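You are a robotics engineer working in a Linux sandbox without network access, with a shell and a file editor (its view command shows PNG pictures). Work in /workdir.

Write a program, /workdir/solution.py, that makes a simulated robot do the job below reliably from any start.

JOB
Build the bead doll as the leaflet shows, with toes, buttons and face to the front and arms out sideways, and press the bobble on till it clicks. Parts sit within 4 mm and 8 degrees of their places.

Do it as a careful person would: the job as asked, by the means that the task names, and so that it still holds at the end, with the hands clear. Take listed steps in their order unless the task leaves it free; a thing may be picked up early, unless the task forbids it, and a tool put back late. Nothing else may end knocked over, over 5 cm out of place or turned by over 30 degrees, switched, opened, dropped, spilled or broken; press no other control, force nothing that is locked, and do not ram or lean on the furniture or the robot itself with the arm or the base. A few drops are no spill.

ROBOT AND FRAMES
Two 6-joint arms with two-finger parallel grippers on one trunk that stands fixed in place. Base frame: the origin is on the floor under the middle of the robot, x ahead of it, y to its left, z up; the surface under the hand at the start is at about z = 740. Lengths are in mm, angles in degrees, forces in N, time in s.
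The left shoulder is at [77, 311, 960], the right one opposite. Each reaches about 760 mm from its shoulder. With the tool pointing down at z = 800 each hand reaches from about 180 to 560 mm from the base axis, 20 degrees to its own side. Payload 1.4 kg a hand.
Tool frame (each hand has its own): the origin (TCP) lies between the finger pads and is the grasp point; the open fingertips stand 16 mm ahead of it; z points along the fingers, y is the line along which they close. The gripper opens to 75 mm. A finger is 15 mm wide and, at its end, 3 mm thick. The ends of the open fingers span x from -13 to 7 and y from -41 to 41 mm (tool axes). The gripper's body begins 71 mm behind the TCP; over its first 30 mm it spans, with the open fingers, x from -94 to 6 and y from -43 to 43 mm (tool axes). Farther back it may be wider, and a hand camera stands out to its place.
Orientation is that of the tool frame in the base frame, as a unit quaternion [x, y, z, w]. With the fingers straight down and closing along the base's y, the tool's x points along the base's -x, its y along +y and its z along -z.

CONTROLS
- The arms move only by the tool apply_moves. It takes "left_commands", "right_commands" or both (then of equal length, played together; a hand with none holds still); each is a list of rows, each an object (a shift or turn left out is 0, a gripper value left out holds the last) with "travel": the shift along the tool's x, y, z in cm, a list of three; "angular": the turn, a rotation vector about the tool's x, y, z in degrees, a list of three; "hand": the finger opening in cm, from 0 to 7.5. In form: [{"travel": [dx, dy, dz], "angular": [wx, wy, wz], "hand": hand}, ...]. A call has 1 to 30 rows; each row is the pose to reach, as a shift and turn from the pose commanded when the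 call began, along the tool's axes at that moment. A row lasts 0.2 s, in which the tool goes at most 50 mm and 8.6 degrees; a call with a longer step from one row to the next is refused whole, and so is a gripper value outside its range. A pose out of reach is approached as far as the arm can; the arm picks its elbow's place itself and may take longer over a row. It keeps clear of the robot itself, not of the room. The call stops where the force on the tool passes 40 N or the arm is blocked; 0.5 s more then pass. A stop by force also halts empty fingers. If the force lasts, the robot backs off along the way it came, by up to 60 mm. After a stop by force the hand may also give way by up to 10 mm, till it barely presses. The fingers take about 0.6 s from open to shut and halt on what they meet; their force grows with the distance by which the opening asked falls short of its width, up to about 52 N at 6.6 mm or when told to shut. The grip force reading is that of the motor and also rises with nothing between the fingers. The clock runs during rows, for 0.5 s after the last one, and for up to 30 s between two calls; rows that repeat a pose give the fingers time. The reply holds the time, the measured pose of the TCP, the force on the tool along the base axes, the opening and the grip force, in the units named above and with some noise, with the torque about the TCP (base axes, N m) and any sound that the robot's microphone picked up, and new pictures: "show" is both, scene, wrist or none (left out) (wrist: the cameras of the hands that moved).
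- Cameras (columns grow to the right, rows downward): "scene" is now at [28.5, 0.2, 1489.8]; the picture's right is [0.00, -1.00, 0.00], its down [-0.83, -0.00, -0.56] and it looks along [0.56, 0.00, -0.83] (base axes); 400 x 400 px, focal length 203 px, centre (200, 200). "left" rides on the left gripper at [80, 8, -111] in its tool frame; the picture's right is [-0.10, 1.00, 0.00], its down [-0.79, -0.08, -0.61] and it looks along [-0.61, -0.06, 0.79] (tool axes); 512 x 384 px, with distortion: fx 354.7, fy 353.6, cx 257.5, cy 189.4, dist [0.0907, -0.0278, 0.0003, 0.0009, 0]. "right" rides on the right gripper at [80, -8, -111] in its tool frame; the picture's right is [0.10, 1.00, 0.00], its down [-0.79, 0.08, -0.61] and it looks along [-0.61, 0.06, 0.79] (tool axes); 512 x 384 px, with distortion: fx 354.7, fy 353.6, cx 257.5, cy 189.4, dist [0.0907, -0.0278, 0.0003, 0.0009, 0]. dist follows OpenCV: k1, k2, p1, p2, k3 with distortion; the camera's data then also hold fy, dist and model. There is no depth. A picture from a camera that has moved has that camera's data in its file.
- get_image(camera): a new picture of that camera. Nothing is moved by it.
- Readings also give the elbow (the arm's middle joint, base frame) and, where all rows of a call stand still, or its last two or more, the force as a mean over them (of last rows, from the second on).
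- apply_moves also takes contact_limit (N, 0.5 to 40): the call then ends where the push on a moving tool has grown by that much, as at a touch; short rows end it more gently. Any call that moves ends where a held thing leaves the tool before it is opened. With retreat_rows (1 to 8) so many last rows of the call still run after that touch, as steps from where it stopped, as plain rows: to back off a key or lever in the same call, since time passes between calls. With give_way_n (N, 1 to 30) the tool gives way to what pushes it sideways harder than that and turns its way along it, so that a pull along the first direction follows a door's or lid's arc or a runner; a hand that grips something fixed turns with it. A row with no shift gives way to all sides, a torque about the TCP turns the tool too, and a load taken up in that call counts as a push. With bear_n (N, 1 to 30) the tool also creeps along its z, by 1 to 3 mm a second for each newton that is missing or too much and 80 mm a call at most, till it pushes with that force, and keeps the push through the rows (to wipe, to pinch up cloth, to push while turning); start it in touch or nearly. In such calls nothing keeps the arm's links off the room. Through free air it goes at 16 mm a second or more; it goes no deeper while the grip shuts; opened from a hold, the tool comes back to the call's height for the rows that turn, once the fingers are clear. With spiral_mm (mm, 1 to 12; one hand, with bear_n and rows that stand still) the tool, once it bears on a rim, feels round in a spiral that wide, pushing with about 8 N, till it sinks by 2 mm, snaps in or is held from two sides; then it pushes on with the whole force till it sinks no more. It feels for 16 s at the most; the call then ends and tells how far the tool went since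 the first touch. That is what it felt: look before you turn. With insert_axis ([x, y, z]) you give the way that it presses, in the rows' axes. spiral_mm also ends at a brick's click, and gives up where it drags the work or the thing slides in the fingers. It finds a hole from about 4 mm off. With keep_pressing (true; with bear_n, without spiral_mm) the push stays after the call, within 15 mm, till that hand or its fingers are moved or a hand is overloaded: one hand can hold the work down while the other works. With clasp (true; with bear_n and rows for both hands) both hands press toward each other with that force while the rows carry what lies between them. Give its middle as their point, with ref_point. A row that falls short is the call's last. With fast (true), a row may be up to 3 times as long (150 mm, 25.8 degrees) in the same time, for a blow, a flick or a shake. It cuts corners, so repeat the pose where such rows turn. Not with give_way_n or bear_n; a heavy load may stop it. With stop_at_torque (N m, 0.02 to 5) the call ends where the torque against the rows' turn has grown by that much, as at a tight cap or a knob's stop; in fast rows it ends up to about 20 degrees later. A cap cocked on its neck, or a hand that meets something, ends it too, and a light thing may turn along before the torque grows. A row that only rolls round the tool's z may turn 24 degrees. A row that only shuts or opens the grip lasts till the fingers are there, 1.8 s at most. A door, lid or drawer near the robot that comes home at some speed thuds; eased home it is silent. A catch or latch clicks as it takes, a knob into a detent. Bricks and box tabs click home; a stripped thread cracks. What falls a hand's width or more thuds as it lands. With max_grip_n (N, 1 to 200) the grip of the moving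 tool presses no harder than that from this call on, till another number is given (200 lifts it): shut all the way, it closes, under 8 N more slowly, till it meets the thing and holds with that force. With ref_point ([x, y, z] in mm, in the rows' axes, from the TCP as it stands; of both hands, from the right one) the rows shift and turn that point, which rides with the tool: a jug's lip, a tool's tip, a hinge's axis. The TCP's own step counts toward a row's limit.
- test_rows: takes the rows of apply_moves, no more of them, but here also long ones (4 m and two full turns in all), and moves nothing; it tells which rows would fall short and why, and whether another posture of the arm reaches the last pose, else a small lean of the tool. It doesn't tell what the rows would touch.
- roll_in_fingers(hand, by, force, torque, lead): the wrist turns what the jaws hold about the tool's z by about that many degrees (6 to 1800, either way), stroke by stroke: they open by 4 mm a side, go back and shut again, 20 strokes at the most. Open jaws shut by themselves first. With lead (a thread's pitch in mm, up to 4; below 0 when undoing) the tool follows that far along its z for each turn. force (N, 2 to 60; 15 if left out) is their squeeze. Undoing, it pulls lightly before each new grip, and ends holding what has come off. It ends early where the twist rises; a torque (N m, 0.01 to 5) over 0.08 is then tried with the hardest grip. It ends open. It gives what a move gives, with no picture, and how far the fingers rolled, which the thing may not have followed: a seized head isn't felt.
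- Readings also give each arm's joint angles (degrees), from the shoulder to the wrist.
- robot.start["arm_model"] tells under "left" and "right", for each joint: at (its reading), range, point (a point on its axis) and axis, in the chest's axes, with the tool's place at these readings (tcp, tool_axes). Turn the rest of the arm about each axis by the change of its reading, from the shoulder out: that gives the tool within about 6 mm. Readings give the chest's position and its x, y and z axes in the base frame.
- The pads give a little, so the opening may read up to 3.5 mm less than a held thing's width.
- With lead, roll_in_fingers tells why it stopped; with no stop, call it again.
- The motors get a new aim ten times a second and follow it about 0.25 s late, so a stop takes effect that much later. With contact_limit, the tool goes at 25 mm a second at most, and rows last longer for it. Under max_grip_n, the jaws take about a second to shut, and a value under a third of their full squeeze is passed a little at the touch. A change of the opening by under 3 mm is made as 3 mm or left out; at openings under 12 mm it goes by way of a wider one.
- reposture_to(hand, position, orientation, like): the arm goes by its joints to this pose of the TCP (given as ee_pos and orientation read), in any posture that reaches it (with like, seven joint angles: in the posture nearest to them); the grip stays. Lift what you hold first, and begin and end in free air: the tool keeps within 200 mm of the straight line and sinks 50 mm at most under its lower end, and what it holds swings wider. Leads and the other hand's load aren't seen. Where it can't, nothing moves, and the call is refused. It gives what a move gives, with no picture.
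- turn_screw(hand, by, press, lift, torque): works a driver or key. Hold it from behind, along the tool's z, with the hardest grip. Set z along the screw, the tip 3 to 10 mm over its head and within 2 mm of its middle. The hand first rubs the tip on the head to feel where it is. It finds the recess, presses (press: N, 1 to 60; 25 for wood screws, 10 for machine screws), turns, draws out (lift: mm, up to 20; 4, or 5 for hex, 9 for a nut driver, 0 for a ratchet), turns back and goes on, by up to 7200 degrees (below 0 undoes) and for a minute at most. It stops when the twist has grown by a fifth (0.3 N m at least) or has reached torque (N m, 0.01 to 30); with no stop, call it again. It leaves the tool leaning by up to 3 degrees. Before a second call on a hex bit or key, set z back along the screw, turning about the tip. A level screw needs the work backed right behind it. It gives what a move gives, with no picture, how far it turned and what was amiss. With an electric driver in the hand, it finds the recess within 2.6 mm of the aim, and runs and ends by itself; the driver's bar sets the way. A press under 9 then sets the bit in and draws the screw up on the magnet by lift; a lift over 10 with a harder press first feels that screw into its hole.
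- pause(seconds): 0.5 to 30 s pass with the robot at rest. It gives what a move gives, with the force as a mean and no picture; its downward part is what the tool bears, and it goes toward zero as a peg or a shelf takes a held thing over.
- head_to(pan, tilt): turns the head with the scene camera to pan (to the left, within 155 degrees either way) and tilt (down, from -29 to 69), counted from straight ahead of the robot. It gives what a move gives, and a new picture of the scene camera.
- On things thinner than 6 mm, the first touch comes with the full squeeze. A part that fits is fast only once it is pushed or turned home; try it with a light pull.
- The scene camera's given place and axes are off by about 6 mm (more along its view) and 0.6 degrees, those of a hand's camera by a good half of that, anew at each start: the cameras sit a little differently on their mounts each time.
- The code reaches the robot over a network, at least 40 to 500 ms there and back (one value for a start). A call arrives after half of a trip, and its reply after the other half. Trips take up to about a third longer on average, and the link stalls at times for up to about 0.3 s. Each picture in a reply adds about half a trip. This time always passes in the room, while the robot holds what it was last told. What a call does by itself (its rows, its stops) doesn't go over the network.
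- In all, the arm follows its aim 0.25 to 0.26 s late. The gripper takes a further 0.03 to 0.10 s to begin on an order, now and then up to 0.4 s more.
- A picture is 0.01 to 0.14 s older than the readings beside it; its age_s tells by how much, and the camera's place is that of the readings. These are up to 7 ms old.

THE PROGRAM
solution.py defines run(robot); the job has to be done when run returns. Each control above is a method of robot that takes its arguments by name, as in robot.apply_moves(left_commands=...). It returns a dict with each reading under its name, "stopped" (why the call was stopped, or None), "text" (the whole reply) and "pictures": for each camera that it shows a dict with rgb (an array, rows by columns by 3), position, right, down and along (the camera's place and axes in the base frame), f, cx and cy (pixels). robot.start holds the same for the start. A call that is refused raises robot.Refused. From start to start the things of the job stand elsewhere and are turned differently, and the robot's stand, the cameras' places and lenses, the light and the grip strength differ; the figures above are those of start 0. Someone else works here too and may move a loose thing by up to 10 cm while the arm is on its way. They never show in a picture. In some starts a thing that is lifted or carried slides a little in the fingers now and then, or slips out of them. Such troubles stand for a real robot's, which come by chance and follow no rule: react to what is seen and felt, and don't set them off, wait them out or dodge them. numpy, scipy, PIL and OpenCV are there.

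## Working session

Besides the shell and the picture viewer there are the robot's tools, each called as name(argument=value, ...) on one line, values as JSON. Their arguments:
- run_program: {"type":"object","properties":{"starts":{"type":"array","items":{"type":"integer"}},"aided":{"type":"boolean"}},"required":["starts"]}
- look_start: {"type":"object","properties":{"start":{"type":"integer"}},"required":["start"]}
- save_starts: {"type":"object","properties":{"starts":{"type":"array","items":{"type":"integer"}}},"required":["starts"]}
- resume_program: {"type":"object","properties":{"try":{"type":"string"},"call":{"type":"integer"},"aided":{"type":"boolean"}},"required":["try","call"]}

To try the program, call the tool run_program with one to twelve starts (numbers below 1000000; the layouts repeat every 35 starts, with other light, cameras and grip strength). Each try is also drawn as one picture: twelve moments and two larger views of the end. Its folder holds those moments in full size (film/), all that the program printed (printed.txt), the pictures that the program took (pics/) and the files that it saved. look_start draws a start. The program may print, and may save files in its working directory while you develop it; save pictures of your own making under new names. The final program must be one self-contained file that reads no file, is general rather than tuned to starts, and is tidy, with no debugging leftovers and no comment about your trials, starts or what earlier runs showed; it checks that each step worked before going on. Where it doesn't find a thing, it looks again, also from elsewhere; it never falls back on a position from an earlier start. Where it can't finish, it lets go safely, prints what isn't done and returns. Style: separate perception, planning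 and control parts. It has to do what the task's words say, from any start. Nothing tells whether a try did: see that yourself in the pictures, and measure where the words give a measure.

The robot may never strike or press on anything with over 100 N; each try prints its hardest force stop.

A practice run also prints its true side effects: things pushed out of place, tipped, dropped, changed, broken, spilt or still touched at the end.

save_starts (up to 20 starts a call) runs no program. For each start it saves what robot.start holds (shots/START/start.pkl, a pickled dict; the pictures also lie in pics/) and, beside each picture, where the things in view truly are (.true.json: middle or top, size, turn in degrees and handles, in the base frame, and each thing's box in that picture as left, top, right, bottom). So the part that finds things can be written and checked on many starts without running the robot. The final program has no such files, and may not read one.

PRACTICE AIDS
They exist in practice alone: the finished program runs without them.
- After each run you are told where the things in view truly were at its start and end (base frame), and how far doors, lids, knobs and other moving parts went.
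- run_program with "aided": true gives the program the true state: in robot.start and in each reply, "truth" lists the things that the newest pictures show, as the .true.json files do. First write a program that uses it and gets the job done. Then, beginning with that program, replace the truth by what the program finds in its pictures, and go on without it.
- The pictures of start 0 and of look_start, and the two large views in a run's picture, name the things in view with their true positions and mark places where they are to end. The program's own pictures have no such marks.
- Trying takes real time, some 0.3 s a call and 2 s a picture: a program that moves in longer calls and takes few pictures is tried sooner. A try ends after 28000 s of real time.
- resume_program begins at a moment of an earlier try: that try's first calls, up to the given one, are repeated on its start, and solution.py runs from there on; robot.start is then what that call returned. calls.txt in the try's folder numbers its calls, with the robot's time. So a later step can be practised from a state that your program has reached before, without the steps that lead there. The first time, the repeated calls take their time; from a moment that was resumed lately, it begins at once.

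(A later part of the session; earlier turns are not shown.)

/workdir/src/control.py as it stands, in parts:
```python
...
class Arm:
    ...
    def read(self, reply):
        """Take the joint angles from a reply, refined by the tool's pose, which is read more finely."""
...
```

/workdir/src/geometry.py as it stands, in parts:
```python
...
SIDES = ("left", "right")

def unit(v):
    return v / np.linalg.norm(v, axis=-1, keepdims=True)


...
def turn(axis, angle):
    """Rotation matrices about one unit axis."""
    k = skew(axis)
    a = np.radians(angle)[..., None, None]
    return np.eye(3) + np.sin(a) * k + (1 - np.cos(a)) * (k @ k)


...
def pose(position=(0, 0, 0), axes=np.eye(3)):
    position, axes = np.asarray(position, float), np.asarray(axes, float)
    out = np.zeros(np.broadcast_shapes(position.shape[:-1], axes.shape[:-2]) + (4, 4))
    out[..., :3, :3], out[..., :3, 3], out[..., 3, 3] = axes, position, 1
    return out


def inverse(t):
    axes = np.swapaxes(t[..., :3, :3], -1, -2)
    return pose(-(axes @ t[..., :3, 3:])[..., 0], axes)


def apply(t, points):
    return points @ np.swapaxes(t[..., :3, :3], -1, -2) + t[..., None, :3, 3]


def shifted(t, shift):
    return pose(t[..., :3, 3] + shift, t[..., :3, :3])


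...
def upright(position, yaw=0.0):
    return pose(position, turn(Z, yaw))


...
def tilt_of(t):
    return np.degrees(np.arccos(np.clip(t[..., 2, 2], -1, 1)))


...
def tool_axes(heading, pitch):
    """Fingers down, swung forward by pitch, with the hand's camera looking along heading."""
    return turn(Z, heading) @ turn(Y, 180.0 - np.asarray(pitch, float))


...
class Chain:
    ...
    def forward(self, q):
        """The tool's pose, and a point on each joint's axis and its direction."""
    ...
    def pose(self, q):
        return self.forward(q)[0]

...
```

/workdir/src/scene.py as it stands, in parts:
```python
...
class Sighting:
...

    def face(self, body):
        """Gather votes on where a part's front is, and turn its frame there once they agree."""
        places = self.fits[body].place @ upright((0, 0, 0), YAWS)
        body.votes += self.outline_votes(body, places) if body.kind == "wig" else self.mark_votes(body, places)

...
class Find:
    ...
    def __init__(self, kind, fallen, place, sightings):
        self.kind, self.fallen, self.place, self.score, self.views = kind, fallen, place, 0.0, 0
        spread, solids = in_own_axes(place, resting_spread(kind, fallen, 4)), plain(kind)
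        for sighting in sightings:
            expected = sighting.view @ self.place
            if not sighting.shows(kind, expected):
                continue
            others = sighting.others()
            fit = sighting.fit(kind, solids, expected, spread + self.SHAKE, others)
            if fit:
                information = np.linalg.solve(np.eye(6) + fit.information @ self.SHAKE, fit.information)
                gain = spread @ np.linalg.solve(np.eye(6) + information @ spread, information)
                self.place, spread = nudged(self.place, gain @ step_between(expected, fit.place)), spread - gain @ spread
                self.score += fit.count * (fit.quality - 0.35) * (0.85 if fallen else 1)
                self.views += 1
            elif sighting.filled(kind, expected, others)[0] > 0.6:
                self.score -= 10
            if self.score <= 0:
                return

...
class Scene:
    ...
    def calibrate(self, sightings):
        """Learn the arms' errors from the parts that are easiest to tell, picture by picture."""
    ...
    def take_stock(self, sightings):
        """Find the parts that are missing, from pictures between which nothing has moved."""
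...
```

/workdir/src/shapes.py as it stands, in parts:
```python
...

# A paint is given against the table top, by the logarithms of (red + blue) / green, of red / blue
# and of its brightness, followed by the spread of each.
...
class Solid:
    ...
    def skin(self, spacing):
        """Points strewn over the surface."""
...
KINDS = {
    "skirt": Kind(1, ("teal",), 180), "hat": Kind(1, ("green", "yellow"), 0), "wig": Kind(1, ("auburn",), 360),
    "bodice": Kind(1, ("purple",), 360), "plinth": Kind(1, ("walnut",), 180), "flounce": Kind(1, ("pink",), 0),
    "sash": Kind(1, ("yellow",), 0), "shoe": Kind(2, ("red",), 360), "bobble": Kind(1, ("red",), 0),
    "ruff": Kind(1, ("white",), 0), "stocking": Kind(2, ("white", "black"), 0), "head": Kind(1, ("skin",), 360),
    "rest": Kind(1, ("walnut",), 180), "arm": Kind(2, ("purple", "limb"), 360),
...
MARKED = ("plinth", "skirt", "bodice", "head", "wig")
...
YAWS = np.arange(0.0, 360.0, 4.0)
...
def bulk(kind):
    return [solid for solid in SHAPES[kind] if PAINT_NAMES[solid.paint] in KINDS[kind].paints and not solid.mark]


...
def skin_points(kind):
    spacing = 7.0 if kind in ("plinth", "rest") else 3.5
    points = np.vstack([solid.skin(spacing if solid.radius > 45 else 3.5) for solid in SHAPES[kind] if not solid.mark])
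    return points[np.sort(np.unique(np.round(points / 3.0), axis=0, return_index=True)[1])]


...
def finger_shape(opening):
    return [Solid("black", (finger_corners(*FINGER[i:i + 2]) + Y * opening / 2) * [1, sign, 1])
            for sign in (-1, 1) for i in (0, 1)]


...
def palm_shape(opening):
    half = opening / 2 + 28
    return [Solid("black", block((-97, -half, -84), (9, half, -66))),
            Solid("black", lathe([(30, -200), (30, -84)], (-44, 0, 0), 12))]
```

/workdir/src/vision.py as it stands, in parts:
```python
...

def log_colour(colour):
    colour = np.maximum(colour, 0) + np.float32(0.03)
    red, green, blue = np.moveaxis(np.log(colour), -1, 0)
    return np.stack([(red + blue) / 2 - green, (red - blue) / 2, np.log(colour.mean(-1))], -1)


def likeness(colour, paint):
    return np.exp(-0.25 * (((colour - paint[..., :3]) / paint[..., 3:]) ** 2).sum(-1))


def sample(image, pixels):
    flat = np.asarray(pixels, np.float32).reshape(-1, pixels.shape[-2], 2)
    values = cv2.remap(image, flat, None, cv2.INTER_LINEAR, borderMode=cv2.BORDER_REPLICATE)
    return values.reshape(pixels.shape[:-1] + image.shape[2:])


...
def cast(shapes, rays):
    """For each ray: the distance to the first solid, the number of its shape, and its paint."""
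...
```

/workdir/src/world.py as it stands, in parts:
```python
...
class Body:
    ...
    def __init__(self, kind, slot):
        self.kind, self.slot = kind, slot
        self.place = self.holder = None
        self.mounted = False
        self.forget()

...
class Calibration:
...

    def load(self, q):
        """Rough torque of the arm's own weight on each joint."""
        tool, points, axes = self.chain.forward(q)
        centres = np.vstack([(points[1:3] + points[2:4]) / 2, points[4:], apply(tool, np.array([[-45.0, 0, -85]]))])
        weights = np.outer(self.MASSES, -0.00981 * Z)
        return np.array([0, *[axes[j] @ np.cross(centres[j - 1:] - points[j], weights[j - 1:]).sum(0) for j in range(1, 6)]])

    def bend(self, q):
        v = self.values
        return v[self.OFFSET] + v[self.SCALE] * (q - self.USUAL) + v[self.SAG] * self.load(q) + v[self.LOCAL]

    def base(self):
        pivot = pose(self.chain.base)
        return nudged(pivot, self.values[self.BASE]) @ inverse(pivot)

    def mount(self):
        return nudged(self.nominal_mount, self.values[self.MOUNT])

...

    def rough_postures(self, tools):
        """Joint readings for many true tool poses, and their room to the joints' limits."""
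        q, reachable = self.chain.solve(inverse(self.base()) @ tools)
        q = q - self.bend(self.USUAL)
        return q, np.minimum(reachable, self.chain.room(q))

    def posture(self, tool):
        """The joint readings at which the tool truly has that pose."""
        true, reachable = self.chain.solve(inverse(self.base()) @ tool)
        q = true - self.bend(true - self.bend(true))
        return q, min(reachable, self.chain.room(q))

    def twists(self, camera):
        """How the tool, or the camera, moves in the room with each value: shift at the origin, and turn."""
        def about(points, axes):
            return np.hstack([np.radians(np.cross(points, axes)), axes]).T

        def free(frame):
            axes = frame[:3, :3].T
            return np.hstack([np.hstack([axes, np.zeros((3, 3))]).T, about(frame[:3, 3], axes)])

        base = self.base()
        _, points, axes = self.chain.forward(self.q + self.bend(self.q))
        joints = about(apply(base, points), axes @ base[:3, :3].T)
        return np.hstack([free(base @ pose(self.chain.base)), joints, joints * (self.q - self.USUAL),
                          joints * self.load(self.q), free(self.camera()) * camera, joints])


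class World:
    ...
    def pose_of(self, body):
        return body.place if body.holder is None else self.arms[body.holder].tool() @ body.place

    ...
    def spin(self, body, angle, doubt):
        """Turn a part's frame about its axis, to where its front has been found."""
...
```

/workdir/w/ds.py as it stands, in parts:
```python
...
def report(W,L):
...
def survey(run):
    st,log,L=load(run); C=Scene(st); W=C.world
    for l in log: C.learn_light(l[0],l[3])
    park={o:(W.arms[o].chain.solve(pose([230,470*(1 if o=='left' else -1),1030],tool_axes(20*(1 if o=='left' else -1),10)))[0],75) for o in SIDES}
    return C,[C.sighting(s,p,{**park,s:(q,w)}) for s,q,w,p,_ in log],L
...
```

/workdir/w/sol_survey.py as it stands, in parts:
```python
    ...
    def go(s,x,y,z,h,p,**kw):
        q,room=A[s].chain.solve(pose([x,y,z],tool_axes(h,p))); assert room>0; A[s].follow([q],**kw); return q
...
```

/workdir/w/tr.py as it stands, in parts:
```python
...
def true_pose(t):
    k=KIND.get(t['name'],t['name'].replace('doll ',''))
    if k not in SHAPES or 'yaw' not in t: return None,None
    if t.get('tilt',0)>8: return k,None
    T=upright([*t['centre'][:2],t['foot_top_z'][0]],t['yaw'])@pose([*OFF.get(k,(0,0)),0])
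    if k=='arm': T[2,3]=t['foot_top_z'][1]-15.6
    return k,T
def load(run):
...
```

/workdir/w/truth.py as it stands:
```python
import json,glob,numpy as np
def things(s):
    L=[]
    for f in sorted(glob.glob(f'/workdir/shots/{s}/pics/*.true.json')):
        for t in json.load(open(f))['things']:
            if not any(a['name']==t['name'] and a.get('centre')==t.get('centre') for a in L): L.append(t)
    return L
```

```bash
cd /workdir; ls -la --time-style=full-iso runs/013*/log.pkl; cat runs/013_start42/calls.txt | head -8
```

```text
-rw-r--r-- 1 agent agent 9964991 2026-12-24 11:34:46.584310561 +0000 runs/013_start42/log.pkl
-rw-r--r-- 1 agent agent 9963657 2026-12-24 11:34:50.600310708 +0000 runs/013_start46/log.pkl
-rw-r--r-- 1 agent agent 9963611 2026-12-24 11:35:05.584311255 +0000 runs/013_start49/log.pkl
-rw-r--r-- 1 agent agent 9965038 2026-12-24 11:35:09.376311394 +0000 runs/013_start53/log.pkl
-rw-r--r-- 1 agent agent 9964750 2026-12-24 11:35:10.096311420 +0000 runs/013_start55/log.pkl
-rw-r--r-- 1 agent agent 9964049 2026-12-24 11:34:46.752310567 +0000 runs/013_start58/log.pkl
-rw-r--r-- 1 agent agent 9965216 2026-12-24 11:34:47.300310587 +0000 runs/013_start61/log.pkl
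-rw-r--r-- 1 agent agent 9965047 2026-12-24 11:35:02.120311129 +0000 runs/013_start66/log.pkl
1 2.8 s apply_moves
2 6.2 s apply_moves
3 10.3 s apply_moves
4 11.1 s apply_moves
5 13.2 s apply_moves
6 14.0 s apply_moves
7 16.8 s apply_moves
8 17.6 s apply_moves
```

```bash
cd /workdir; export OMP_NUM_THREADS=1 OPENBLAS_NUM_THREADS=1; (python w/ds.py 013_start{42,46,49,53} > /tmp/a & python w/ds.py 013_start{55,58,61,66}; wait; cat /tmp/a); python - <<'E'
import sys; sys.path.insert(0,'/workdir/w')
from tr import *
for s in range(35):
    ks=[true_pose(t)[0] for t in things(s)]
    m=[k for k in KINDS if ks.count(k)<KINDS[k].count and k!='rest']
    if m: print(s,m,end='; ')
E
```

```text
013_start55 t3+14 ['arm:lying tilt 96/95 n10', 'extra rest [573. 141. 740.] n6 m0 CONFIRMED']
013_start58 t3+13 ['skirt:e1.5 y6 t0 n9', 'bodice:e1.1 y-180 t0 n5 unfaced', 'arm:e2.3 y1 t2 n6', 'head:e0.5 y-93 t0 n6 unfaced']
013_start61 t4+14 ['arm:e2.1 y1 t1 n9', 'head:e0.8 y-92 t0 n6 unfaced', 'rest:e2.7 y0 t0 n11']
013_start66 t3+13 ['arm:lying tilt 94/95 n9', 'head:e0.5 y53 t0 n6 unfaced']
013_start42 t3+14 ['plinth:e0.1 y-56 t0 n10', 'arm:lying tilt 77/81 n8', 'arm:e2.6 y0 t1 n5', 'head:e2.2 y0 t0 n8']
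013_start46 t3+12 ['skirt:e1.9 y4 t0 n7', 'sash:e2.5 y0 t0 n9', 'bodice:e1.3 y-0 t0 n5 unfaced', 'head:e1.5 y-136 t0 n8 unfaced', 'bobble:e2.2 y0 t0 n4']
013_start49 t3+13 ['bodice:e0.6 y0 t0 n9 unfaced', 'head:e0.7 y-89 t0 n9 unfaced']
013_start53 t3+13 ['head:e1.4 y-97 t0 n6 unfaced']
0 ['stocking']; 14 ['stocking']; 16 ['sash', 'ruff', 'stocking']; 17 ['stocking']; 21 ['arm']; 25 ['stocking']; 28 ['shoe']; 33 ['sash', 'stocking']; 34 ['stocking', 'arm']; 
```

```bash
cd /workdir; export OMP_NUM_THREADS=1 OPENBLAS_NUM_THREADS=1; python w/tr.py 012_start{1,2,9,33} 013_start{42,46,49,53,55,58,61,66} 008_start6 > /tmp/a; grep -c . /tmp/a; python - <<'E'
import pickle,numpy as np,sys,cv2
sys.path.insert(0,'/workdir/src')
from vision import *
np.set_printoptions(precision=2,suppress=True,linewidth=200)
S=pickle.load(open('/workdir/w/colstats.pkl','rb'))
ims=[np.full((500,750,3),255,np.uint8) for _ in range(2)]
for k,v in S.items():
    if k in('hole','rose'): continue
    c=log_colour(v); q=np.percentile(c[:,2],[2,12,35,65,88,98]); out=[]
    for a,b in zip(q,q[1:]):
        m=c[(c[:,2]>=a)&(c[:,2]<b)]; md=np.median(m,0); sd=(np.percentile(m,90,0)-np.percentile(m,10,0))/2.56
        out.append(f'{md[2]:5.2f}: {md[0]:5.2f}±{sd[0]:.2f} {md[1]:5.2f}±{sd[1]:.2f}')
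    print(f'{k:7s}',' | '.join(out))
E
```

```text
91
auburn  -1.33:  0.14±0.07  0.50±0.10 | -0.98:  0.13±0.06  0.48±0.10 | -0.72:  0.15±0.05  0.45±0.10 | -0.55:  0.18±0.04  0.39±0.09 | -0.39:  0.20±0.03  0.30±0.09
white   -0.46:  0.03±0.01 -0.07±0.04 |  0.09:  0.05±0.01 -0.18±0.03 |  0.30:  0.05±0.01 -0.19±0.01 |  0.39:  0.05±0.01 -0.19±0.01 |  0.47:  0.06±0.01 -0.20±0.01
skin    -0.64:  0.06±0.02  0.12±0.05 | -0.21:  0.07±0.01  0.05±0.02 |  0.06:  0.07±0.01  0.02±0.02 |  0.20:  0.06±0.01 -0.00±0.01 |  0.31:  0.07±0.01 -0.02±0.01
table   -0.21: -0.00±0.01  0.01±0.02 | -0.06: -0.00±0.01  0.01±0.02 |  0.06: -0.01±0.01  0.00±0.02 |  0.15: -0.01±0.01 -0.01±0.02 |  0.23: -0.00±0.01 -0.02±0.02
red     -1.35:  0.42±0.13  0.51±0.06 | -0.98:  0.51±0.10  0.44±0.07 | -0.68:  0.56±0.09  0.39±0.08 | -0.45:  0.53±0.08  0.31±0.09 | -0.23:  0.44±0.08  0.20±0.09
walnut  -1.24:  0.06±0.04  0.15±0.07 | -0.96:  0.08±0.02  0.09±0.05 | -0.76:  0.08±0.02  0.07±0.06 | -0.57:  0.09±0.01  0.02±0.06 | -0.37:  0.09±0.01 -0.04±0.06
teal    -0.99: -0.23±0.06 -0.52±0.09 | -0.62: -0.25±0.05 -0.56±0.07 | -0.44: -0.27±0.04 -0.60±0.06 | -0.30: -0.28±0.05 -0.61±0.06 | -0.20: -0.22±0.06 -0.56±0.07
yellow  -0.97: -0.44±0.08  0.62±0.10 | -0.41: -0.34±0.09  0.45±0.11 | -0.17: -0.37±0.10  0.46±0.10 | -0.07: -0.33±0.09  0.41±0.10 |  0.01: -0.24±0.09  0.30±0.11
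pink    -0.48:  0.34±0.04  0.01±0.06 | -0.09:  0.36±0.03 -0.05±0.02 |  0.10:  0.35±0.02 -0.07±0.02 |  0.22:  0.33±0.03 -0.08±0.01 |  0.33:  0.30±0.04 -0.09±0.02
purple  -1.11:  0.49±0.08 -0.19±0.06 | -0.74:  0.52±0.08 -0.26±0.06 | -0.43:  0.55±0.07 -0.32±0.03 | -0.17:  0.54±0.05 -0.35±0.02 | -0.01:  0.51±0.07 -0.35±0.02
green   -0.81: -0.38±0.05 -0.20±0.03 | -0.61: -0.36±0.05 -0.22±0.03 | -0.44: -0.33±0.06 -0.23±0.02 | -0.29: -0.28±0.07 -0.23±0.02 | -0.13: -0.19±0.07 -0.23±0.02
beech   -0.85: -0.02±0.02  0.15±0.04 | -0.60: -0.01±0.02  0.13±0.03 | -0.39: -0.01±0.01  0.10±0.03 | -0.18: -0.01±0.01  0.08±0.03 | -0.03: -0.01±0.01  0.07±0.02
limb    -0.73:  0.06±0.02  0.11±0.03 | -0.45:  0.06±0.01  0.08±0.02 | -0.22:  0.06±0.01  0.06±0.02 | -0.07:  0.06±0.01  0.05±0.02 |  0.04:  0.06±0.01  0.03±0.02
black   -1.98:  0.01±0.04  0.07±0.04 | -1.81:  0.01±0.04  0.04±0.04 | -1.65:  0.02±0.03  0.02±0.05 | -1.52:  0.03±0.03 -0.02±0.04 | -1.39:  0.04±0.03 -0.06±0.05
```

```bash
cd /workdir; export OMP_NUM_THREADS=1 OPENBLAS_NUM_THREADS=1; cat > w/q.py <<'E'
import sys; sys.path.insert(0,'/workdir/w')
from ds import *
Q={}
for run in sys.argv[1:]:
    C,SS,L=survey(run); t0=time.time(); C.calibrate(SS); C.take_stock(SS)
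    print(run,f't{time.time()-t0:.0f}',report(C.world,L))
    for S in SS:
        for b,f in S.fits.items(): Q.setdefault(b.kind,[]).append(f.quality)
print({k:(len(v),*np.percentile(v,[10,50]).round(2).tolist()) for k,v in Q.items()})
E
python - <<'E'
s=open('src/shapes.py').read()
a=s.index('# A paint is'); b=s.index('RIVALS')
s=s[:a]+'''# A paint is given against the table top, by how magenta, how warm and how bright it is (see log_colour),
# followed by the spread of each. Rivals are paints that are easily mistaken for it.
PAINTS = {
    "red": (0.5, 0.28, -0.6, 0.15, 0.13, 0.5), "auburn": (0.16, 0.32, -0.6, 0.075, 0.12, 0.45),
    "walnut": (0.08, -0.045, -0.85, 0.035, 0.085, 0.35), "white": (0.05, -0.14, 0.2, 0.028, 0.05, 0.45),
    "pink": (0.34, -0.05, 0.0, 0.095, 0.075, 0.42), "purple": (0.51, -0.36, -0.35, 0.125, 0.09, 0.45),
    "skin": (0.066, 0.025, 0.0, 0.025, 0.05, 0.38), "green": (-0.32, -0.28, -0.45, 0.12, 0.075, 0.45),
    "teal": (-0.27, -0.65, -0.45, 0.12, 0.17, 0.45), "yellow": (-0.36, 0.42, -0.2, 0.14, 0.15, 0.42),
    "beech": (-0.007, 0.05, -0.25, 0.04, 0.055, 0.4), "black": (0.04, -0.28, -1.4, 0.06, 0.14, 0.5),
    "hole": (0.1, -0.2, -1.5, 0.6, 0.6, 0.65), "rose": (0.3, 0.04, -0.2, 0.14, 0.1, 0.5),
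    "limb": (0.066, 0.025, -0.1, 0.028, 0.05, 0.38), "table": (0.0, 0.0, 0.0, 0.021, 0.04, 0.32),
}
'''+s[b:]
open('src/shapes.py','w').write(s)
s=open('src/vision.py').read()
a=s.index('def log_colour'); b=s.index('def sample')
s=s[:a]+'''def log_colour(colour):
    """How magenta, how warm and how bright a colour is. Shade is warm from the table, which is taken out."""
    colour = np.maximum(colour, 0) + np.float32(0.03)
    red, green, blue = np.moveaxis(np.log(colour), -1, 0)
    bright = np.log(colour.mean(-1))
    return np.stack([(red + blue) / 2 - green, (red - blue) / 2 + 0.14 * bright, bright], -1)


def likeness(colour, paint):
    magenta, warm, bright = ((colour[..., k] - paint[..., k]) / paint[..., k + 3] for k in range(3))
    return np.exp(-0.25 * (magenta ** 2 + warm ** 2 + np.maximum(bright, -0.6 * bright) ** 2))


'''+s[b:]
open('src/vision.py','w').write(s)
s=open('src/scene.py').read()
a=s.index('''        for sighting in sightings:
            self.take_in(sighting)''')
s=s[:a]+'''        self.take_in(sightings)

    def take_in(self, sightings):
        voters = [body for body in self.world.bodies if body.kind in MARKED and not (body.faced and body.mounted)]
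        for sighting in sightings:
            sighting.take_in()
            for body in voters:
                if body in sighting.fits:
                    sighting.vote(body)
        for body in voters:
            self.count_votes(body)

    def count_votes(self, body):
        """Turn a part's frame to its front once the votes agree on it."""
        votes = np.where(YAWS % 180 == 0, body.votes, -np.inf) if body.kind == "bodice" else body.votes
        best, period = votes.argmax(), KINDS[body.kind].period
        rivals = np.abs((YAWS - YAWS[best] + period / 2) % period - period / 2) > 22
        if votes[best] > votes[rivals].max() + 2 and (votes[best] > 1.5 or body.kind in ("bodice", "wig")):
            if not body.faced or rivals[0]:
                self.world.spin(body, YAWS[best], 2.0 if body.kind == "bodice" else 4.0)
                body.votes, body.faced = np.roll(body.votes, -best), True
'''
s=s.replace('''    def face(self, body):
        """Gather votes on where a part's front is, and turn its frame there once they agree."""''','''    def vote(self, body):
        """Gather votes on where a part's front is."""''')
open('src/scene.py','w').write(s)
E
(python w/q.py 012_start{1,2} 013_start{42,46,49,53} > /tmp/a & python w/q.py 012_start{9,33} 013_start{55,58,61,66}; wait; cat /tmp/a)
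```

```text
012_start9 t16 ['sash:e2.4 y0 t0 n9', 'bodice:e2.0 y0 t0 n5 unfaced', 'arm:lying tilt 94/95 n7', 'arm:e2.4 y0 t1 n8', 'head:e0.7 y-73 t0 n5 unfaced', 'wig:e2.0 y0 t0 n8', 'hat:e2.2 y0 t0 n5']
012_start33 t19 ['skirt:e2.0 y2 t0 n4', 'arm:lying tilt 85/89 n7', 'head:e0.3 y-56 t0 n7 unfaced']
013_start55 t17 ['plinth:e0.2 y-4 t0 n11', 'arm:lying tilt 97/95 n10', 'head:e0.7 y-166 t0 n6 unfaced', 'extra rest [573. 143. 740.] n9 m0 CONFIRMED']
013_start58 t15 ['skirt:e1.7 y6 t0 n8', 'bodice:e1.3 y-180 t0 n5 unfaced', 'arm:e2.4 y-0 t1 n5', 'head:e0.7 y-93 t0 n5 unfaced']
013_start61 t17 ['arm:e2.1 y1 t1 n9', 'head:e0.8 y-91 t0 n6 unfaced', 'rest:e2.6 y0 t0 n11']
013_start66 t17 ['skirt:e0.7 y-3 t0 n6', 'arm:lying tilt 95/95 n8', 'head:e0.6 y53 t0 n6 unfaced']
{'wig': (46, 0.79, 0.89), 'sash': (38, 0.82, 0.92), 'ruff': (43, 0.72, 0.88), 'skirt': (45, 0.49, 0.68), 'plinth': (65, 0.61, 0.82), 'shoe': (72, 0.79, 0.91), 'rest': (61, 0.42, 0.61), 'arm': (96, 0.61, 0.76), 'hat': (45, 0.78, 0.87), 'bodice': (35, 0.65, 0.76), 'flounce': (45, 0.76, 0.83), 'bobble': (27, 0.96, 0.97), 'stocking': (69, 0.59, 0.75), 'head': (35, 0.58, 0.66)}
012_start1 t16 ['skirt:e2.2 y-4 t0 n9', 'arm:lying tilt 88/90 n6']
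012_start2 t17 ['skirt:e0.7 y-76 t0 n7 unfaced']
013_start42 t17 ['arm:lying tilt 77/81 n8', 'arm:e2.6 y-0 t1 n5', 'wig:e1.0 y4 t0 n8']
013_start46 t15 ['skirt:e2.4 y3 t0 n7', 'sash:e2.8 y0 t0 n9', 'bodice:e1.4 y-0 t0 n5 unfaced', 'arm:e2.1 y-0 t1 n7', 'head:e1.5 y-136 t0 n8 unfaced', 'bobble:e2.2 y0 t0 n4']
013_start49 t15 ['skirt:e2.7 y-0 t0 n7', 'bodice:e0.8 y0 t0 n9 unfaced', 'head:e0.8 y-89 t0 n9 unfaced', 'rest:e2.2 y-2 t0 n8']
013_start53 t16 ['plinth:e0.4 y-4 t0 n11', 'head:e1.4 y-97 t0 n6 unfaced']
{'wig': (42, 0.68, 0.88), 'ruff': (44, 0.67, 0.91), 'head': (47, 0.45, 0.64), 'skirt': (50, 0.51, 0.68), 'plinth': (63, 0.59, 0.79), 'sash': (40, 0.85, 0.91), 'shoe': (78, 0.76, 0.9), 'stocking': (70, 0.56, 0.77), 'hat': (42, 0.81, 0.87), 'bodice': (38, 0.63, 0.75), 'flounce': (43, 0.69, 0.8), 'bobble': (30, 0.95, 0.97), 'rest': (55, 0.45, 0.69), 'arm': (80, 0.61, 0.77)}
```

```bash
cd /workdir; python - <<'E'
s=open('src/world.py').read()
a=s.index('    def load(self, q):'); b=s.index('    def bend(self, q):')
s=s[:a]+'''    def load(self, q):
        """Rough torque of the arm's own weight on each joint."""
        tool, points, axes = self.chain.forward(q)
        centres = np.concatenate([(points[..., 1:3, :] + points[..., 2:4, :]) / 2, points[..., 4:, :],
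                                  apply(tool, np.array([[-45.0, 0, -85]]))], -2)
        carried = np.triu(np.tile(self.MASSES, (6, 1)), -1)
        moments = carried @ centres - carried.sum(1)[:, None] * points
        return 0.00981 * (axes[..., 1] * moments[..., 0] - axes[..., 0] * moments[..., 1])

'''+s[b:]
a=s.index('    def rough_postures'); b=s.index('    def twists')
s=s[:a]+'''    def posture(self, tools):
        """The joint readings at which the tool truly has these poses, and their room to the joints' limits."""
        q, room = self.chain.solve(inverse(self.base()) @ tools)
        near = np.minimum(room, self.chain.room(q) + 10) > 0
        q[near] -= self.bend(q[near] - self.bend(q[near]))
        return q, np.minimum(room, self.chain.room(q))

'''+s[b:]
open('src/world.py','w').write(s)
E
cat > src/planning.py <<'E'
from world import *
from scipy.spatial import cKDTree
from scipy.spatial.distance import cdist
from scipy.sparse.csgraph import dijkstra
# ---- begin
# ======================================================================================
# Planning, part 1: free space and ways through it. The robot is a set of balls (x, y, z, radius).
# ======================================================================================
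def balls(points, radius):
    points = np.reshape(points, (-1, 3))
    return np.c_[points, np.full(len(points), radius)]


def thinned(points, spacing):
    return points[np.unique(np.round(points / spacing), axis=0, return_index=True)[1]]


@lru_cache(None)
def finger_balls():
    tip, root = finger_shape(0)[2:]
    return np.vstack([balls(thinned(tip.skin(2.5), 1.8), 0.8), balls(thinned(root.skin(4.5), 4.5), 1.6)])


def hand_balls(side, opening, fine=True):
    camera, half = np.array(CAMERA_BOX[side]), opening / 2
    body = [balls([(-44, 0, z) for z in range(-110, -200, -22)], 36), balls(camera, 22),
            balls(np.linspace((-10, 0, -122), camera, 5), 16)]
    if not fine:
        return np.vstack([*body, *[balls([(x, sign * (half + y), z) for sign in (-1, 1)], radius) for x, y, z, radius in
                                   ((-5, 2, 2, 17), (-18, 8, -28, 30), (-15, 12, -68, 32), (-70, 12, -70, 34))]])
    finger = finger_balls() + [0, half, 0, 0]
    palm = [(x, y, -77) for x in np.linspace(-88, 0, 9) for y in np.linspace(-half - 19, half + 19, 9)]
    return np.vstack([finger, finger * [1, -1, 1, 1], balls(palm, 13), *body])


def link_balls(arm, q):
    """Balls along the arm, from the foot of its shoulder to the wrist."""
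    _, points, axes = arm.chain.forward(q + arm.bend(q))
    foot, shoulder, elbow, knuckle = np.moveaxis(points[..., :4, :], -2, 0)
    wrist, swing = apply(arm.chain.pose(q + arm.bend(q)), np.array([[-44, 0, -166.3]]))[..., 0, :], axes[..., 4, :]
    centres = [foot - 50 * Z, foot, *np.linspace(shoulder, elbow, 7), *np.linspace(elbow, knuckle, 7)[1:],
               (knuckle + wrist) / 2 + 45 * swing, wrist + 60 * swing, wrist]
    return apply(arm.base(), np.stack(centres, -2)), np.array([62] * 3 + [46] * 6 + [42] * 6 + [38] * 3)


class Space:
    """What one arm has to keep clear of: the parts, the furniture, and the robot itself."""

    AROUND = turn(Z, np.arange(0.0, 360.0, 10.0))[:, :2, 0]

    def __init__(self, world, side, without=(), other_posture=None):
        self.side, self.arm = side, world.arms[side]
        standing = [body for body in world.bodies if body.holder != side and body not in without]
        self.tree = cKDTree(np.vstack([np.zeros(3), *[apply(world.pose_of(body), skin_points(body.kind))
                                                      for body in standing]]))
        corners = [world.pose_of(body)[:2, 3] for body in world.bodies] + [(60, 300), (60, -300), (420, 0)]
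        self.extent = (np.array(corners) @ self.AROUND.T).max(0)
        other = world.arms[opposite(side)]
        q = other.q if other_posture is None else other_posture
        hand, (links, radii) = hand_balls(opposite(side), other.opening, False), link_balls(other, q)
        self.other = np.vstack([apply(other.tool(q), hand[:, :3]), links]), np.r_[hand[:, 3], radii]

    def room_gaps(self, points, radii):
        """Clearance to what is not modelled: the leaflet leans back behind the parts, and the robot's stand is near."""
        x, y, z = np.moveaxis(points, -1, 0)
        outside = (points[..., :2] @ self.AROUND.T - self.extent).max(-1)
        leaflet = np.maximum(0.84 * (75 + 0.65 * (z - TABLE) - outside), z - 1040)
        stand = np.minimum(np.maximum(x - 150, z - 880), np.maximum(x - 50, np.abs(y) - 130))
        return (np.minimum(leaflet, stand) - radii).min(-1)

    def gaps(self, q, opening, load=None, reach=16.0):
        """For each posture: the clearance of the arm and its load to the parts, up to reach, and to the table."""
        tools = self.arm.tool(q)
        fine, coarse = hand_balls(self.side, opening), hand_balls(self.side, opening, False)
        if load is not None:
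            fine = np.vstack([fine, balls(apply(load.place, thinned(skin_points(load.kind), 4.0)), 1.5)])
        links, link_radii = link_balls(self.arm, q)
        hand = apply(tools, coarse[:, :3])
        body, radii = np.concatenate([hand, links[:, 8:]], 1), np.r_[coarse[:, 3], link_radii[8:]]
        gaps = np.minimum(self.room_gaps(body, radii), self.between(body, radii, *self.other) - 12)
        own = np.linalg.norm(hand[:, :, None] - links[:, None, :8], axis=-1) - coarse[:, 3, None] - link_radii[:8]
        gaps = np.minimum(np.minimum(gaps, own.min((1, 2)) - 4), reach)
        points, table = apply(tools, fine[:, :3]), np.zeros(len(q))
        for group, sizes in ((points[:, fine[:, 3] < 5], fine[fine[:, 3] < 5, 3]),
                             (points[:, fine[:, 3] >= 5], fine[fine[:, 3] >= 5, 3] + 2), (links[:, 8:], link_radii[8:] + 5)):
            live = gaps > 0
            distance = self.tree.query(group[live], distance_upper_bound=reach + sizes.max())[0]
            gaps[live] = np.minimum(gaps[live], (distance - sizes).min(1, initial=reach))
        low = np.minimum((points[..., 2] - fine[:, 3] * (fine[:, 3] > 5)).min(1), (links[..., 2] - link_radii).min(1))
        return gaps, low - TABLE

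    @staticmethod
    def between(points, radii, others, other_radii):
        distance = cdist(points.reshape(-1, 3), others).reshape(len(points), -1, len(others))
        return (distance - radii[:, None] - other_radii).min((1, 2))

    def route(self, start, goal, opening, load=None):
        """Postures that lead from one to another through free air, or None."""
        def gaps(q):
            return np.minimum(*self.gaps(np.array(q), opening, load, 25.0))

        def length(a, b):
            return np.linalg.norm((a - b) * [7, 8, 6, 4, 3, 1.5], axis=-1)

        ends, end_gaps = np.array([start, goal]), gaps([start, goal])

        def free(a, b):
            way = np.linspace(a, b, int(length(a, b) / 14) + 2)
            needed = np.minimum(20, (end_gaps - 2 + 0.05 * length(way[:, None], ends)).min(1))
            return all((gaps(way[k::4]) >= needed[k::4]).all() for k in range(min(4, len(way))))

        if free(start, goal):
            return [goal]
        chance, tools, nodes = np.random.default_rng(0), self.arm.tool(ends), ends
        for spread in (0.5, 1.0, 1.6):
            lifted, room = self.arm.posture(np.vstack([shifted(tools, Z * 40 * k) for k in range(1, 6)]))
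            share = chance.uniform(-0.1, 1.1, (90, 1))
            mixed = start + share * (goal - start) + spread * (chance.normal(size=(90, 6)) * [12, 12, 12, 15, 12, 12]
                                                               + [0, -12, -12, 5, 0, 0])
            fresh = np.vstack([lifted[room > 2] if nodes is ends else ends[:0], mixed[self.arm.chain.room(mixed) > 3]])
            nodes = np.vstack([nodes, fresh[gaps(fresh) > 20]])
            lengths, checked = length(nodes[:, None], nodes) + 40, set()
            lengths[0, 1] = lengths[1, 0] = 0
            for _ in range(60):
                before = dijkstra(lengths, indices=1, return_predecessors=True)[1]
                if before[0] < 0:
                    break
                path = [0]
                while path[-1] != 1:
                    path.append(before[path[-1]])
                blocked = next((edge for edge in zip(path, path[1:])
                                if edge not in checked and not (free(*nodes[list(edge)]) and not checked.add(edge))), None)
                if blocked is None:
                    return list(nodes[path[1:]])
                lengths[blocked] = lengths[blocked[::-1]] = 0


def viewpoints(world, side, targets, across=None, facing=None, near=190.0):
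    """Postures from which a hand's camera sees some points well, the best first. The line of sight is to be
    at right angles to across, or opposite to facing, if these are given."""
    arm, space, middle = world.arms[side], Space(world, side), targets.mean(0)
    grid = np.meshgrid(np.arange(0, 360, 15.0), [-30, -15, 0, 15, 30, 45, 60], [22.0, 33.0], [-18.0, 0.0, 18.0],
                       near + np.array([0, 35, 70, 110, 160]))
    heading, pitch, ahead, aside, distance = (values.ravel() for values in grid)
    axes = tool_axes(heading, pitch)
    sight = (axes @ turn(Y, -ahead) @ turn(X, aside))[:, :, 2]
    cameras = middle - distance[:, None] * sight
    q, room = arm.posture(pose(cameras - axes @ arm.mount()[:3, 3], axes))
    cost = (distance / 100 + np.abs(aside) / 60 + ((sight[:, 2] + 0.5) / 0.35) ** 2 + np.clip(12 - room, 0, 12) / 12
            + np.linalg.norm(q - arm.q, axis=1) / 400)
    if across is not None:
        cost += 3 * (unit(sight[:, :2]) @ unit(across[:2])) ** 2
    if facing is not None:
        cost += 3 * (1 + unit(sight[:, :2]) @ unit(facing[:2]))
    usable = np.flatnonzero((room > 4) & ((ahead < 30) | (aside == 0)))
    usable = usable[np.argsort(cost[usable])][:400]
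    other = world.arms[opposite(side)]
    screens = [(other.tool(), finger_shape(round(other.opening)) + palm_shape(round(other.opening)))]
    screens += [(body.place, bulk(body.kind)) for body in world.bodies
                if not body.holder and 45 < np.linalg.norm(body.place[:3, 3] - middle) < 130]
    found = []
    for batch in np.array_split(usable, len(usable) // 40 + 1):
        for k in batch[np.minimum(*space.gaps(q[batch], OPEN)) > 14] if len(batch) else ():
            offsets = targets - cameras[k]
            hit = cast([(shifted(place, -cameras[k]), solids) for place, solids in screens], unit(offsets))[0]
            found.append((cost[k] + 5 * np.mean(hit < np.linalg.norm(offsets, axis=1) - 3), k))
        if len(found) > 25:
            break
    return [q[k] for _, k in sorted(found)]


# ======================================================================================
# Planning, part 2: grips, and the fewest moves that bring a part to where it belongs
# ======================================================================================
PAD = np.array([0.0, 0.0, 10.5])
AZIMUTHS = np.arange(0.0, 360.0, 10.0)

# A way to grip: the point between the pads, the width there, the height under which the fingertips may not go,
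# how far the fingers may close off the part's x (or y), a lean of the axis that is gripped round, and a cost.
Hold = namedtuple("Hold", "centre width floor off_x off_y lean cost", defaults=(0, 180, -1, 0, 0))
HOLDS = {
    "shoe": [Hold((0, 0, 8), 20.4, 0, 20), Hold((0, -9.7, 6), 39.8, 0, -1, 0, cost=1.5)],
    "stocking": [Hold((0, 0, 24), 18)],
    "skirt": [Hold((0, 0, 100), 5.8), Hold((0, 0, 125), 5.8, cost=0.4)],
    "flounce": [Hold((0, 0, 4), 49.7)],
    "sash": [Hold((0, 0, 4), 28.4)],
    "bodice": [Hold((0, 0, 25), 30.8, 0, -1, 50)],
    "arm": [Hold((0, 0, 7.4), 19.2, -9, -1, 40), Hold((18, 0, -15.6), 8.4, -99, lean=-9.3, cost=1.5)],
    "ruff": [Hold((0, 0, 4), 41)],
    "head": [Hold((0, 0, 15.8), 38)],
    "wig": [Hold((0, 0, 13), 45.8, 0, 20), Hold((0, 0, 22), 44.4, 16, cost=2.0)],
    "hat": [Hold((0, 0, 10), 29.6, 3)],
    "bobble": [Hold((0, 0, 8.5), 19.4)],
}


class Grips:
    """Poses of the tool in a part's frame, by column (a hold and a pitch) and azimuth."""

    def __init__(self, kind, pitches):
        tools, self.widths, costs = [], [], []
        tree = cKDTree(skin_points(kind))
        for hold in HOLDS[kind]:
            off_x = np.abs(AZIMUTHS % 180 - 90)
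            allowed = (off_x <= hold.off_x) | (90 - off_x <= hold.off_y)
            hand = hand_balls("left", hold.width + 9)
            for pitch in pitches:
                tool = pose(hold.centre, turn(Y, hold.lean) @ tool_axes(AZIMUTHS, pitch)) @ pose(-PAD)
                lowest = apply(tool[0], np.array([(x, 0, FINGER[0][0]) for x in FINGER[0][1:3]]))[:, 2].min()
                tool = shifted(tool, Z * max(0, hold.floor + 1.8 - lowest) * (-45 < pitch < 75))
                gaps = (tree.query(apply(tool, hand[:, :3]), distance_upper_bound=45)[0] - hand[:, 3]).min(1)
                tools.append(tool)
                self.widths.append(hold.width)
                costs.append(np.where(allowed & (gaps > 1.0), hold.cost + ((pitch - 25) / 55) ** 2 * (len(pitches) < 20), np.inf))
        self.tools, self.costs = np.array(tools), np.array(costs)


@lru_cache(None)
def grips(kind, fallen):
    return Grips(kind, np.arange(-180.0, 180.0, 10.0) if fallen else np.arange(-30.0, 71.0, 10.0))


class Stop:
    """A pose in which a part can be let go. It is reached straight down from rise, and may drop the last bit."""

    def __init__(self, place, rise=25.0, cost=0.0, drop=0.0, peg=None):
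        self.place, self.rise, self.cost, self.drop, self.peg = place, rise, cost, drop, peg


Move = namedtuple("Move", "cost side grip width stop place drop")


class Journey:
    """The search for the cheapest sequence of moves of a part, by either hand, by way of stops on the table."""

    LEG = 6.0

    def __init__(self, world, body, start, goals, parking):
        self.world, self.body, self.round = world, body, not KINDS[body.kind].period
        self.spaces = [Space(world, side, [body], parking[opposite(side)]) for side in SIDES]
        table = grips(body.kind, bool(tilt_of(world.pose_of(body) if start else np.eye(4)) > 25 or body.fallen))
        self.tools, self.widths, self.grip_costs = table.tools, np.array(table.widths), table.costs
        if body.holder:
            self.tools = np.vstack([self.tools, (upright((0, 0, 0), AZIMUTHS) @ inverse(body.place))[None]])
            self.widths = np.r_[self.widths, world.arms[body.holder].opening + 1.5]
            self.grip_costs = np.vstack([self.grip_costs, np.where((AZIMUTHS == 0) | self.round, 0, np.inf)])
        self.start, self.goals = start, goals
        self.stops, self.costs, self.drops, self.checked = [], {}, {}, {}
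        self.add([start] * bool(start) + goals)

    def add(self, stops):
        """Cost of each grip of each hand at these stops, as far as reach goes."""
        for stop in stops:
            tools = stop.place @ self.tools
            costs = np.full((2, *self.grip_costs.shape), np.inf)
            likely = np.isfinite(self.grip_costs) & (tools[..., 2, 2] < -0.25) & (np.abs(tools[..., 2, 1]) < 0.45)
            for k, space in enumerate(self.spaces):
                room = space.arm.posture(np.array([shifted(tools[likely], Z * h) for h in (0, stop.rise + 8)]))[1].min(0)
                costs[k][likely] = np.where(room > 4, self.grip_costs[likely] / 2 + 8 / np.maximum(room, 1), np.inf)
            self.stops.append(stop)
            self.costs[stop], self.drops[stop] = costs, np.zeros(costs.shape)
            self.checked[stop] = ~np.isfinite(costs)

    def check(self, stop, side, column):
        """Add the cost of tight room, for all azimuths of one column."""
        space, picked = self.spaces[side], (side, column, ~self.checked[stop][side, column])
        tools = (stop.place @ self.tools[column])[picked[2]]
        heights = np.r_[np.arange(0, stop.drop + 1, 12.0), stop.drop + min(stop.rise, 20)]
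        q = space.arm.posture(np.vstack([shifted(tools, Z * height) for height in heights]))[0]
        gaps, table = (values.reshape(len(heights), -1) for values in space.gaps(q, self.widths[column] + 4, reach=10.0))
        gaps = np.minimum.accumulate(np.where(table > 0.6, gaps, 0)[::-1])[::-1][:-1]
        extra = np.where(gaps > 0.7, 4 / np.maximum(gaps, 0.1) + heights[:-1, None] / 25, np.inf)
        self.costs[stop][picked] += extra.min(0)
        self.drops[stop][picked] = heights[extra.argmin(0)]
        self.checked[stop][side, column] = True

    def cheapest(self):
        """The best way by the costs known so far, as (stop, index of the grip) for each taking and leaving."""
        full = np.array([self.costs[stop] for stop in self.stops])
        costs = (full.min(-1, keepdims=True) if self.round else full).reshape(len(self.stops), -1)
        own = np.array([stop.cost for stop in self.stops])
        remaining, onward = np.where([stop in self.goals for stop in self.stops], own, np.inf), {}
        for _ in range(5 if len(self.stops) > len(self.goals) + 1 else 0):
            arriving = costs + remaining[:, None]
            leaving = costs + arriving.min(0) + self.LEG + own[:, None]
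            for k in np.flatnonzero(leaving.min(1) < remaining - 1e-6):
                if self.stops[k] not in (self.start, *self.goals):
                    remaining[k], onward[k] = leaving[k].min(), leaving[k].argmin()
        arriving = costs + remaining[:, None]
        shape = (*full.shape[1:3], 1 if self.round else len(AZIMUTHS))
        if self.start:
            grip = (costs[0] + arriving.min(0)).argmin()
            total, visits = costs[0, grip] + arriving[:, grip].min(), [(0, grip)]
        else:
            grip = np.ravel_multi_index((SIDES.index(self.body.holder), shape[1] - 1, 0), shape)
            total, visits = arriving[:, grip].min(), []
        while np.isfinite(total):
            k = arriving[:, grip].argmin()
            visits.append((k, grip))
            if k not in onward:
                break
            grip = onward[k]
            visits.append((k, grip))
        indices = [(self.stops[k], *np.unravel_index(grip, shape)) for k, grip in visits]
        return total, [(stop, (side, column, self.costs[stop][side, column].argmin() if self.round else azimuth))
                       for stop, side, column, azimuth in indices]

    def solve(self):
        """The first move of the best way, or None."""
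        while True:
            total, visits = self.cheapest()
            if not np.isfinite(total):
                return None
            unchecked = [(stop, index) for stop, index in visits if not self.checked[stop][index]]
            for stop, index in unchecked:
                if not self.checked[stop][index]:
                    self.check(stop, *index[:2])
            if not unchecked:
                break
        (_, taken), (stop, left) = visits[0], visits[bool(self.start)]
        grip = self.tools[taken[1:]] if self.start else inverse(self.body.place)
        place = stop.place @ self.tools[left[1:]] @ inverse(grip)
        return Move(total, SIDES[left[0]], grip, self.widths[left[1]], stop, place, self.drops[stop][left])
E
python - <<'E'
s=open('/workdir/src/geometry.py').read()
s=s.replace('''def unit(v):''','''def opposite(side):
    return SIDES[side == SIDES[0]]


def unit(v):''')
open('/workdir/src/geometry.py','w').write(s)
s=open('/workdir/src/world.py').read()
s=s.replace("self.mounted = False\n","self.mounted = self.fallen = False\n")
open('/workdir/src/world.py','w').write(s)
E
```

```text
(no output)
```

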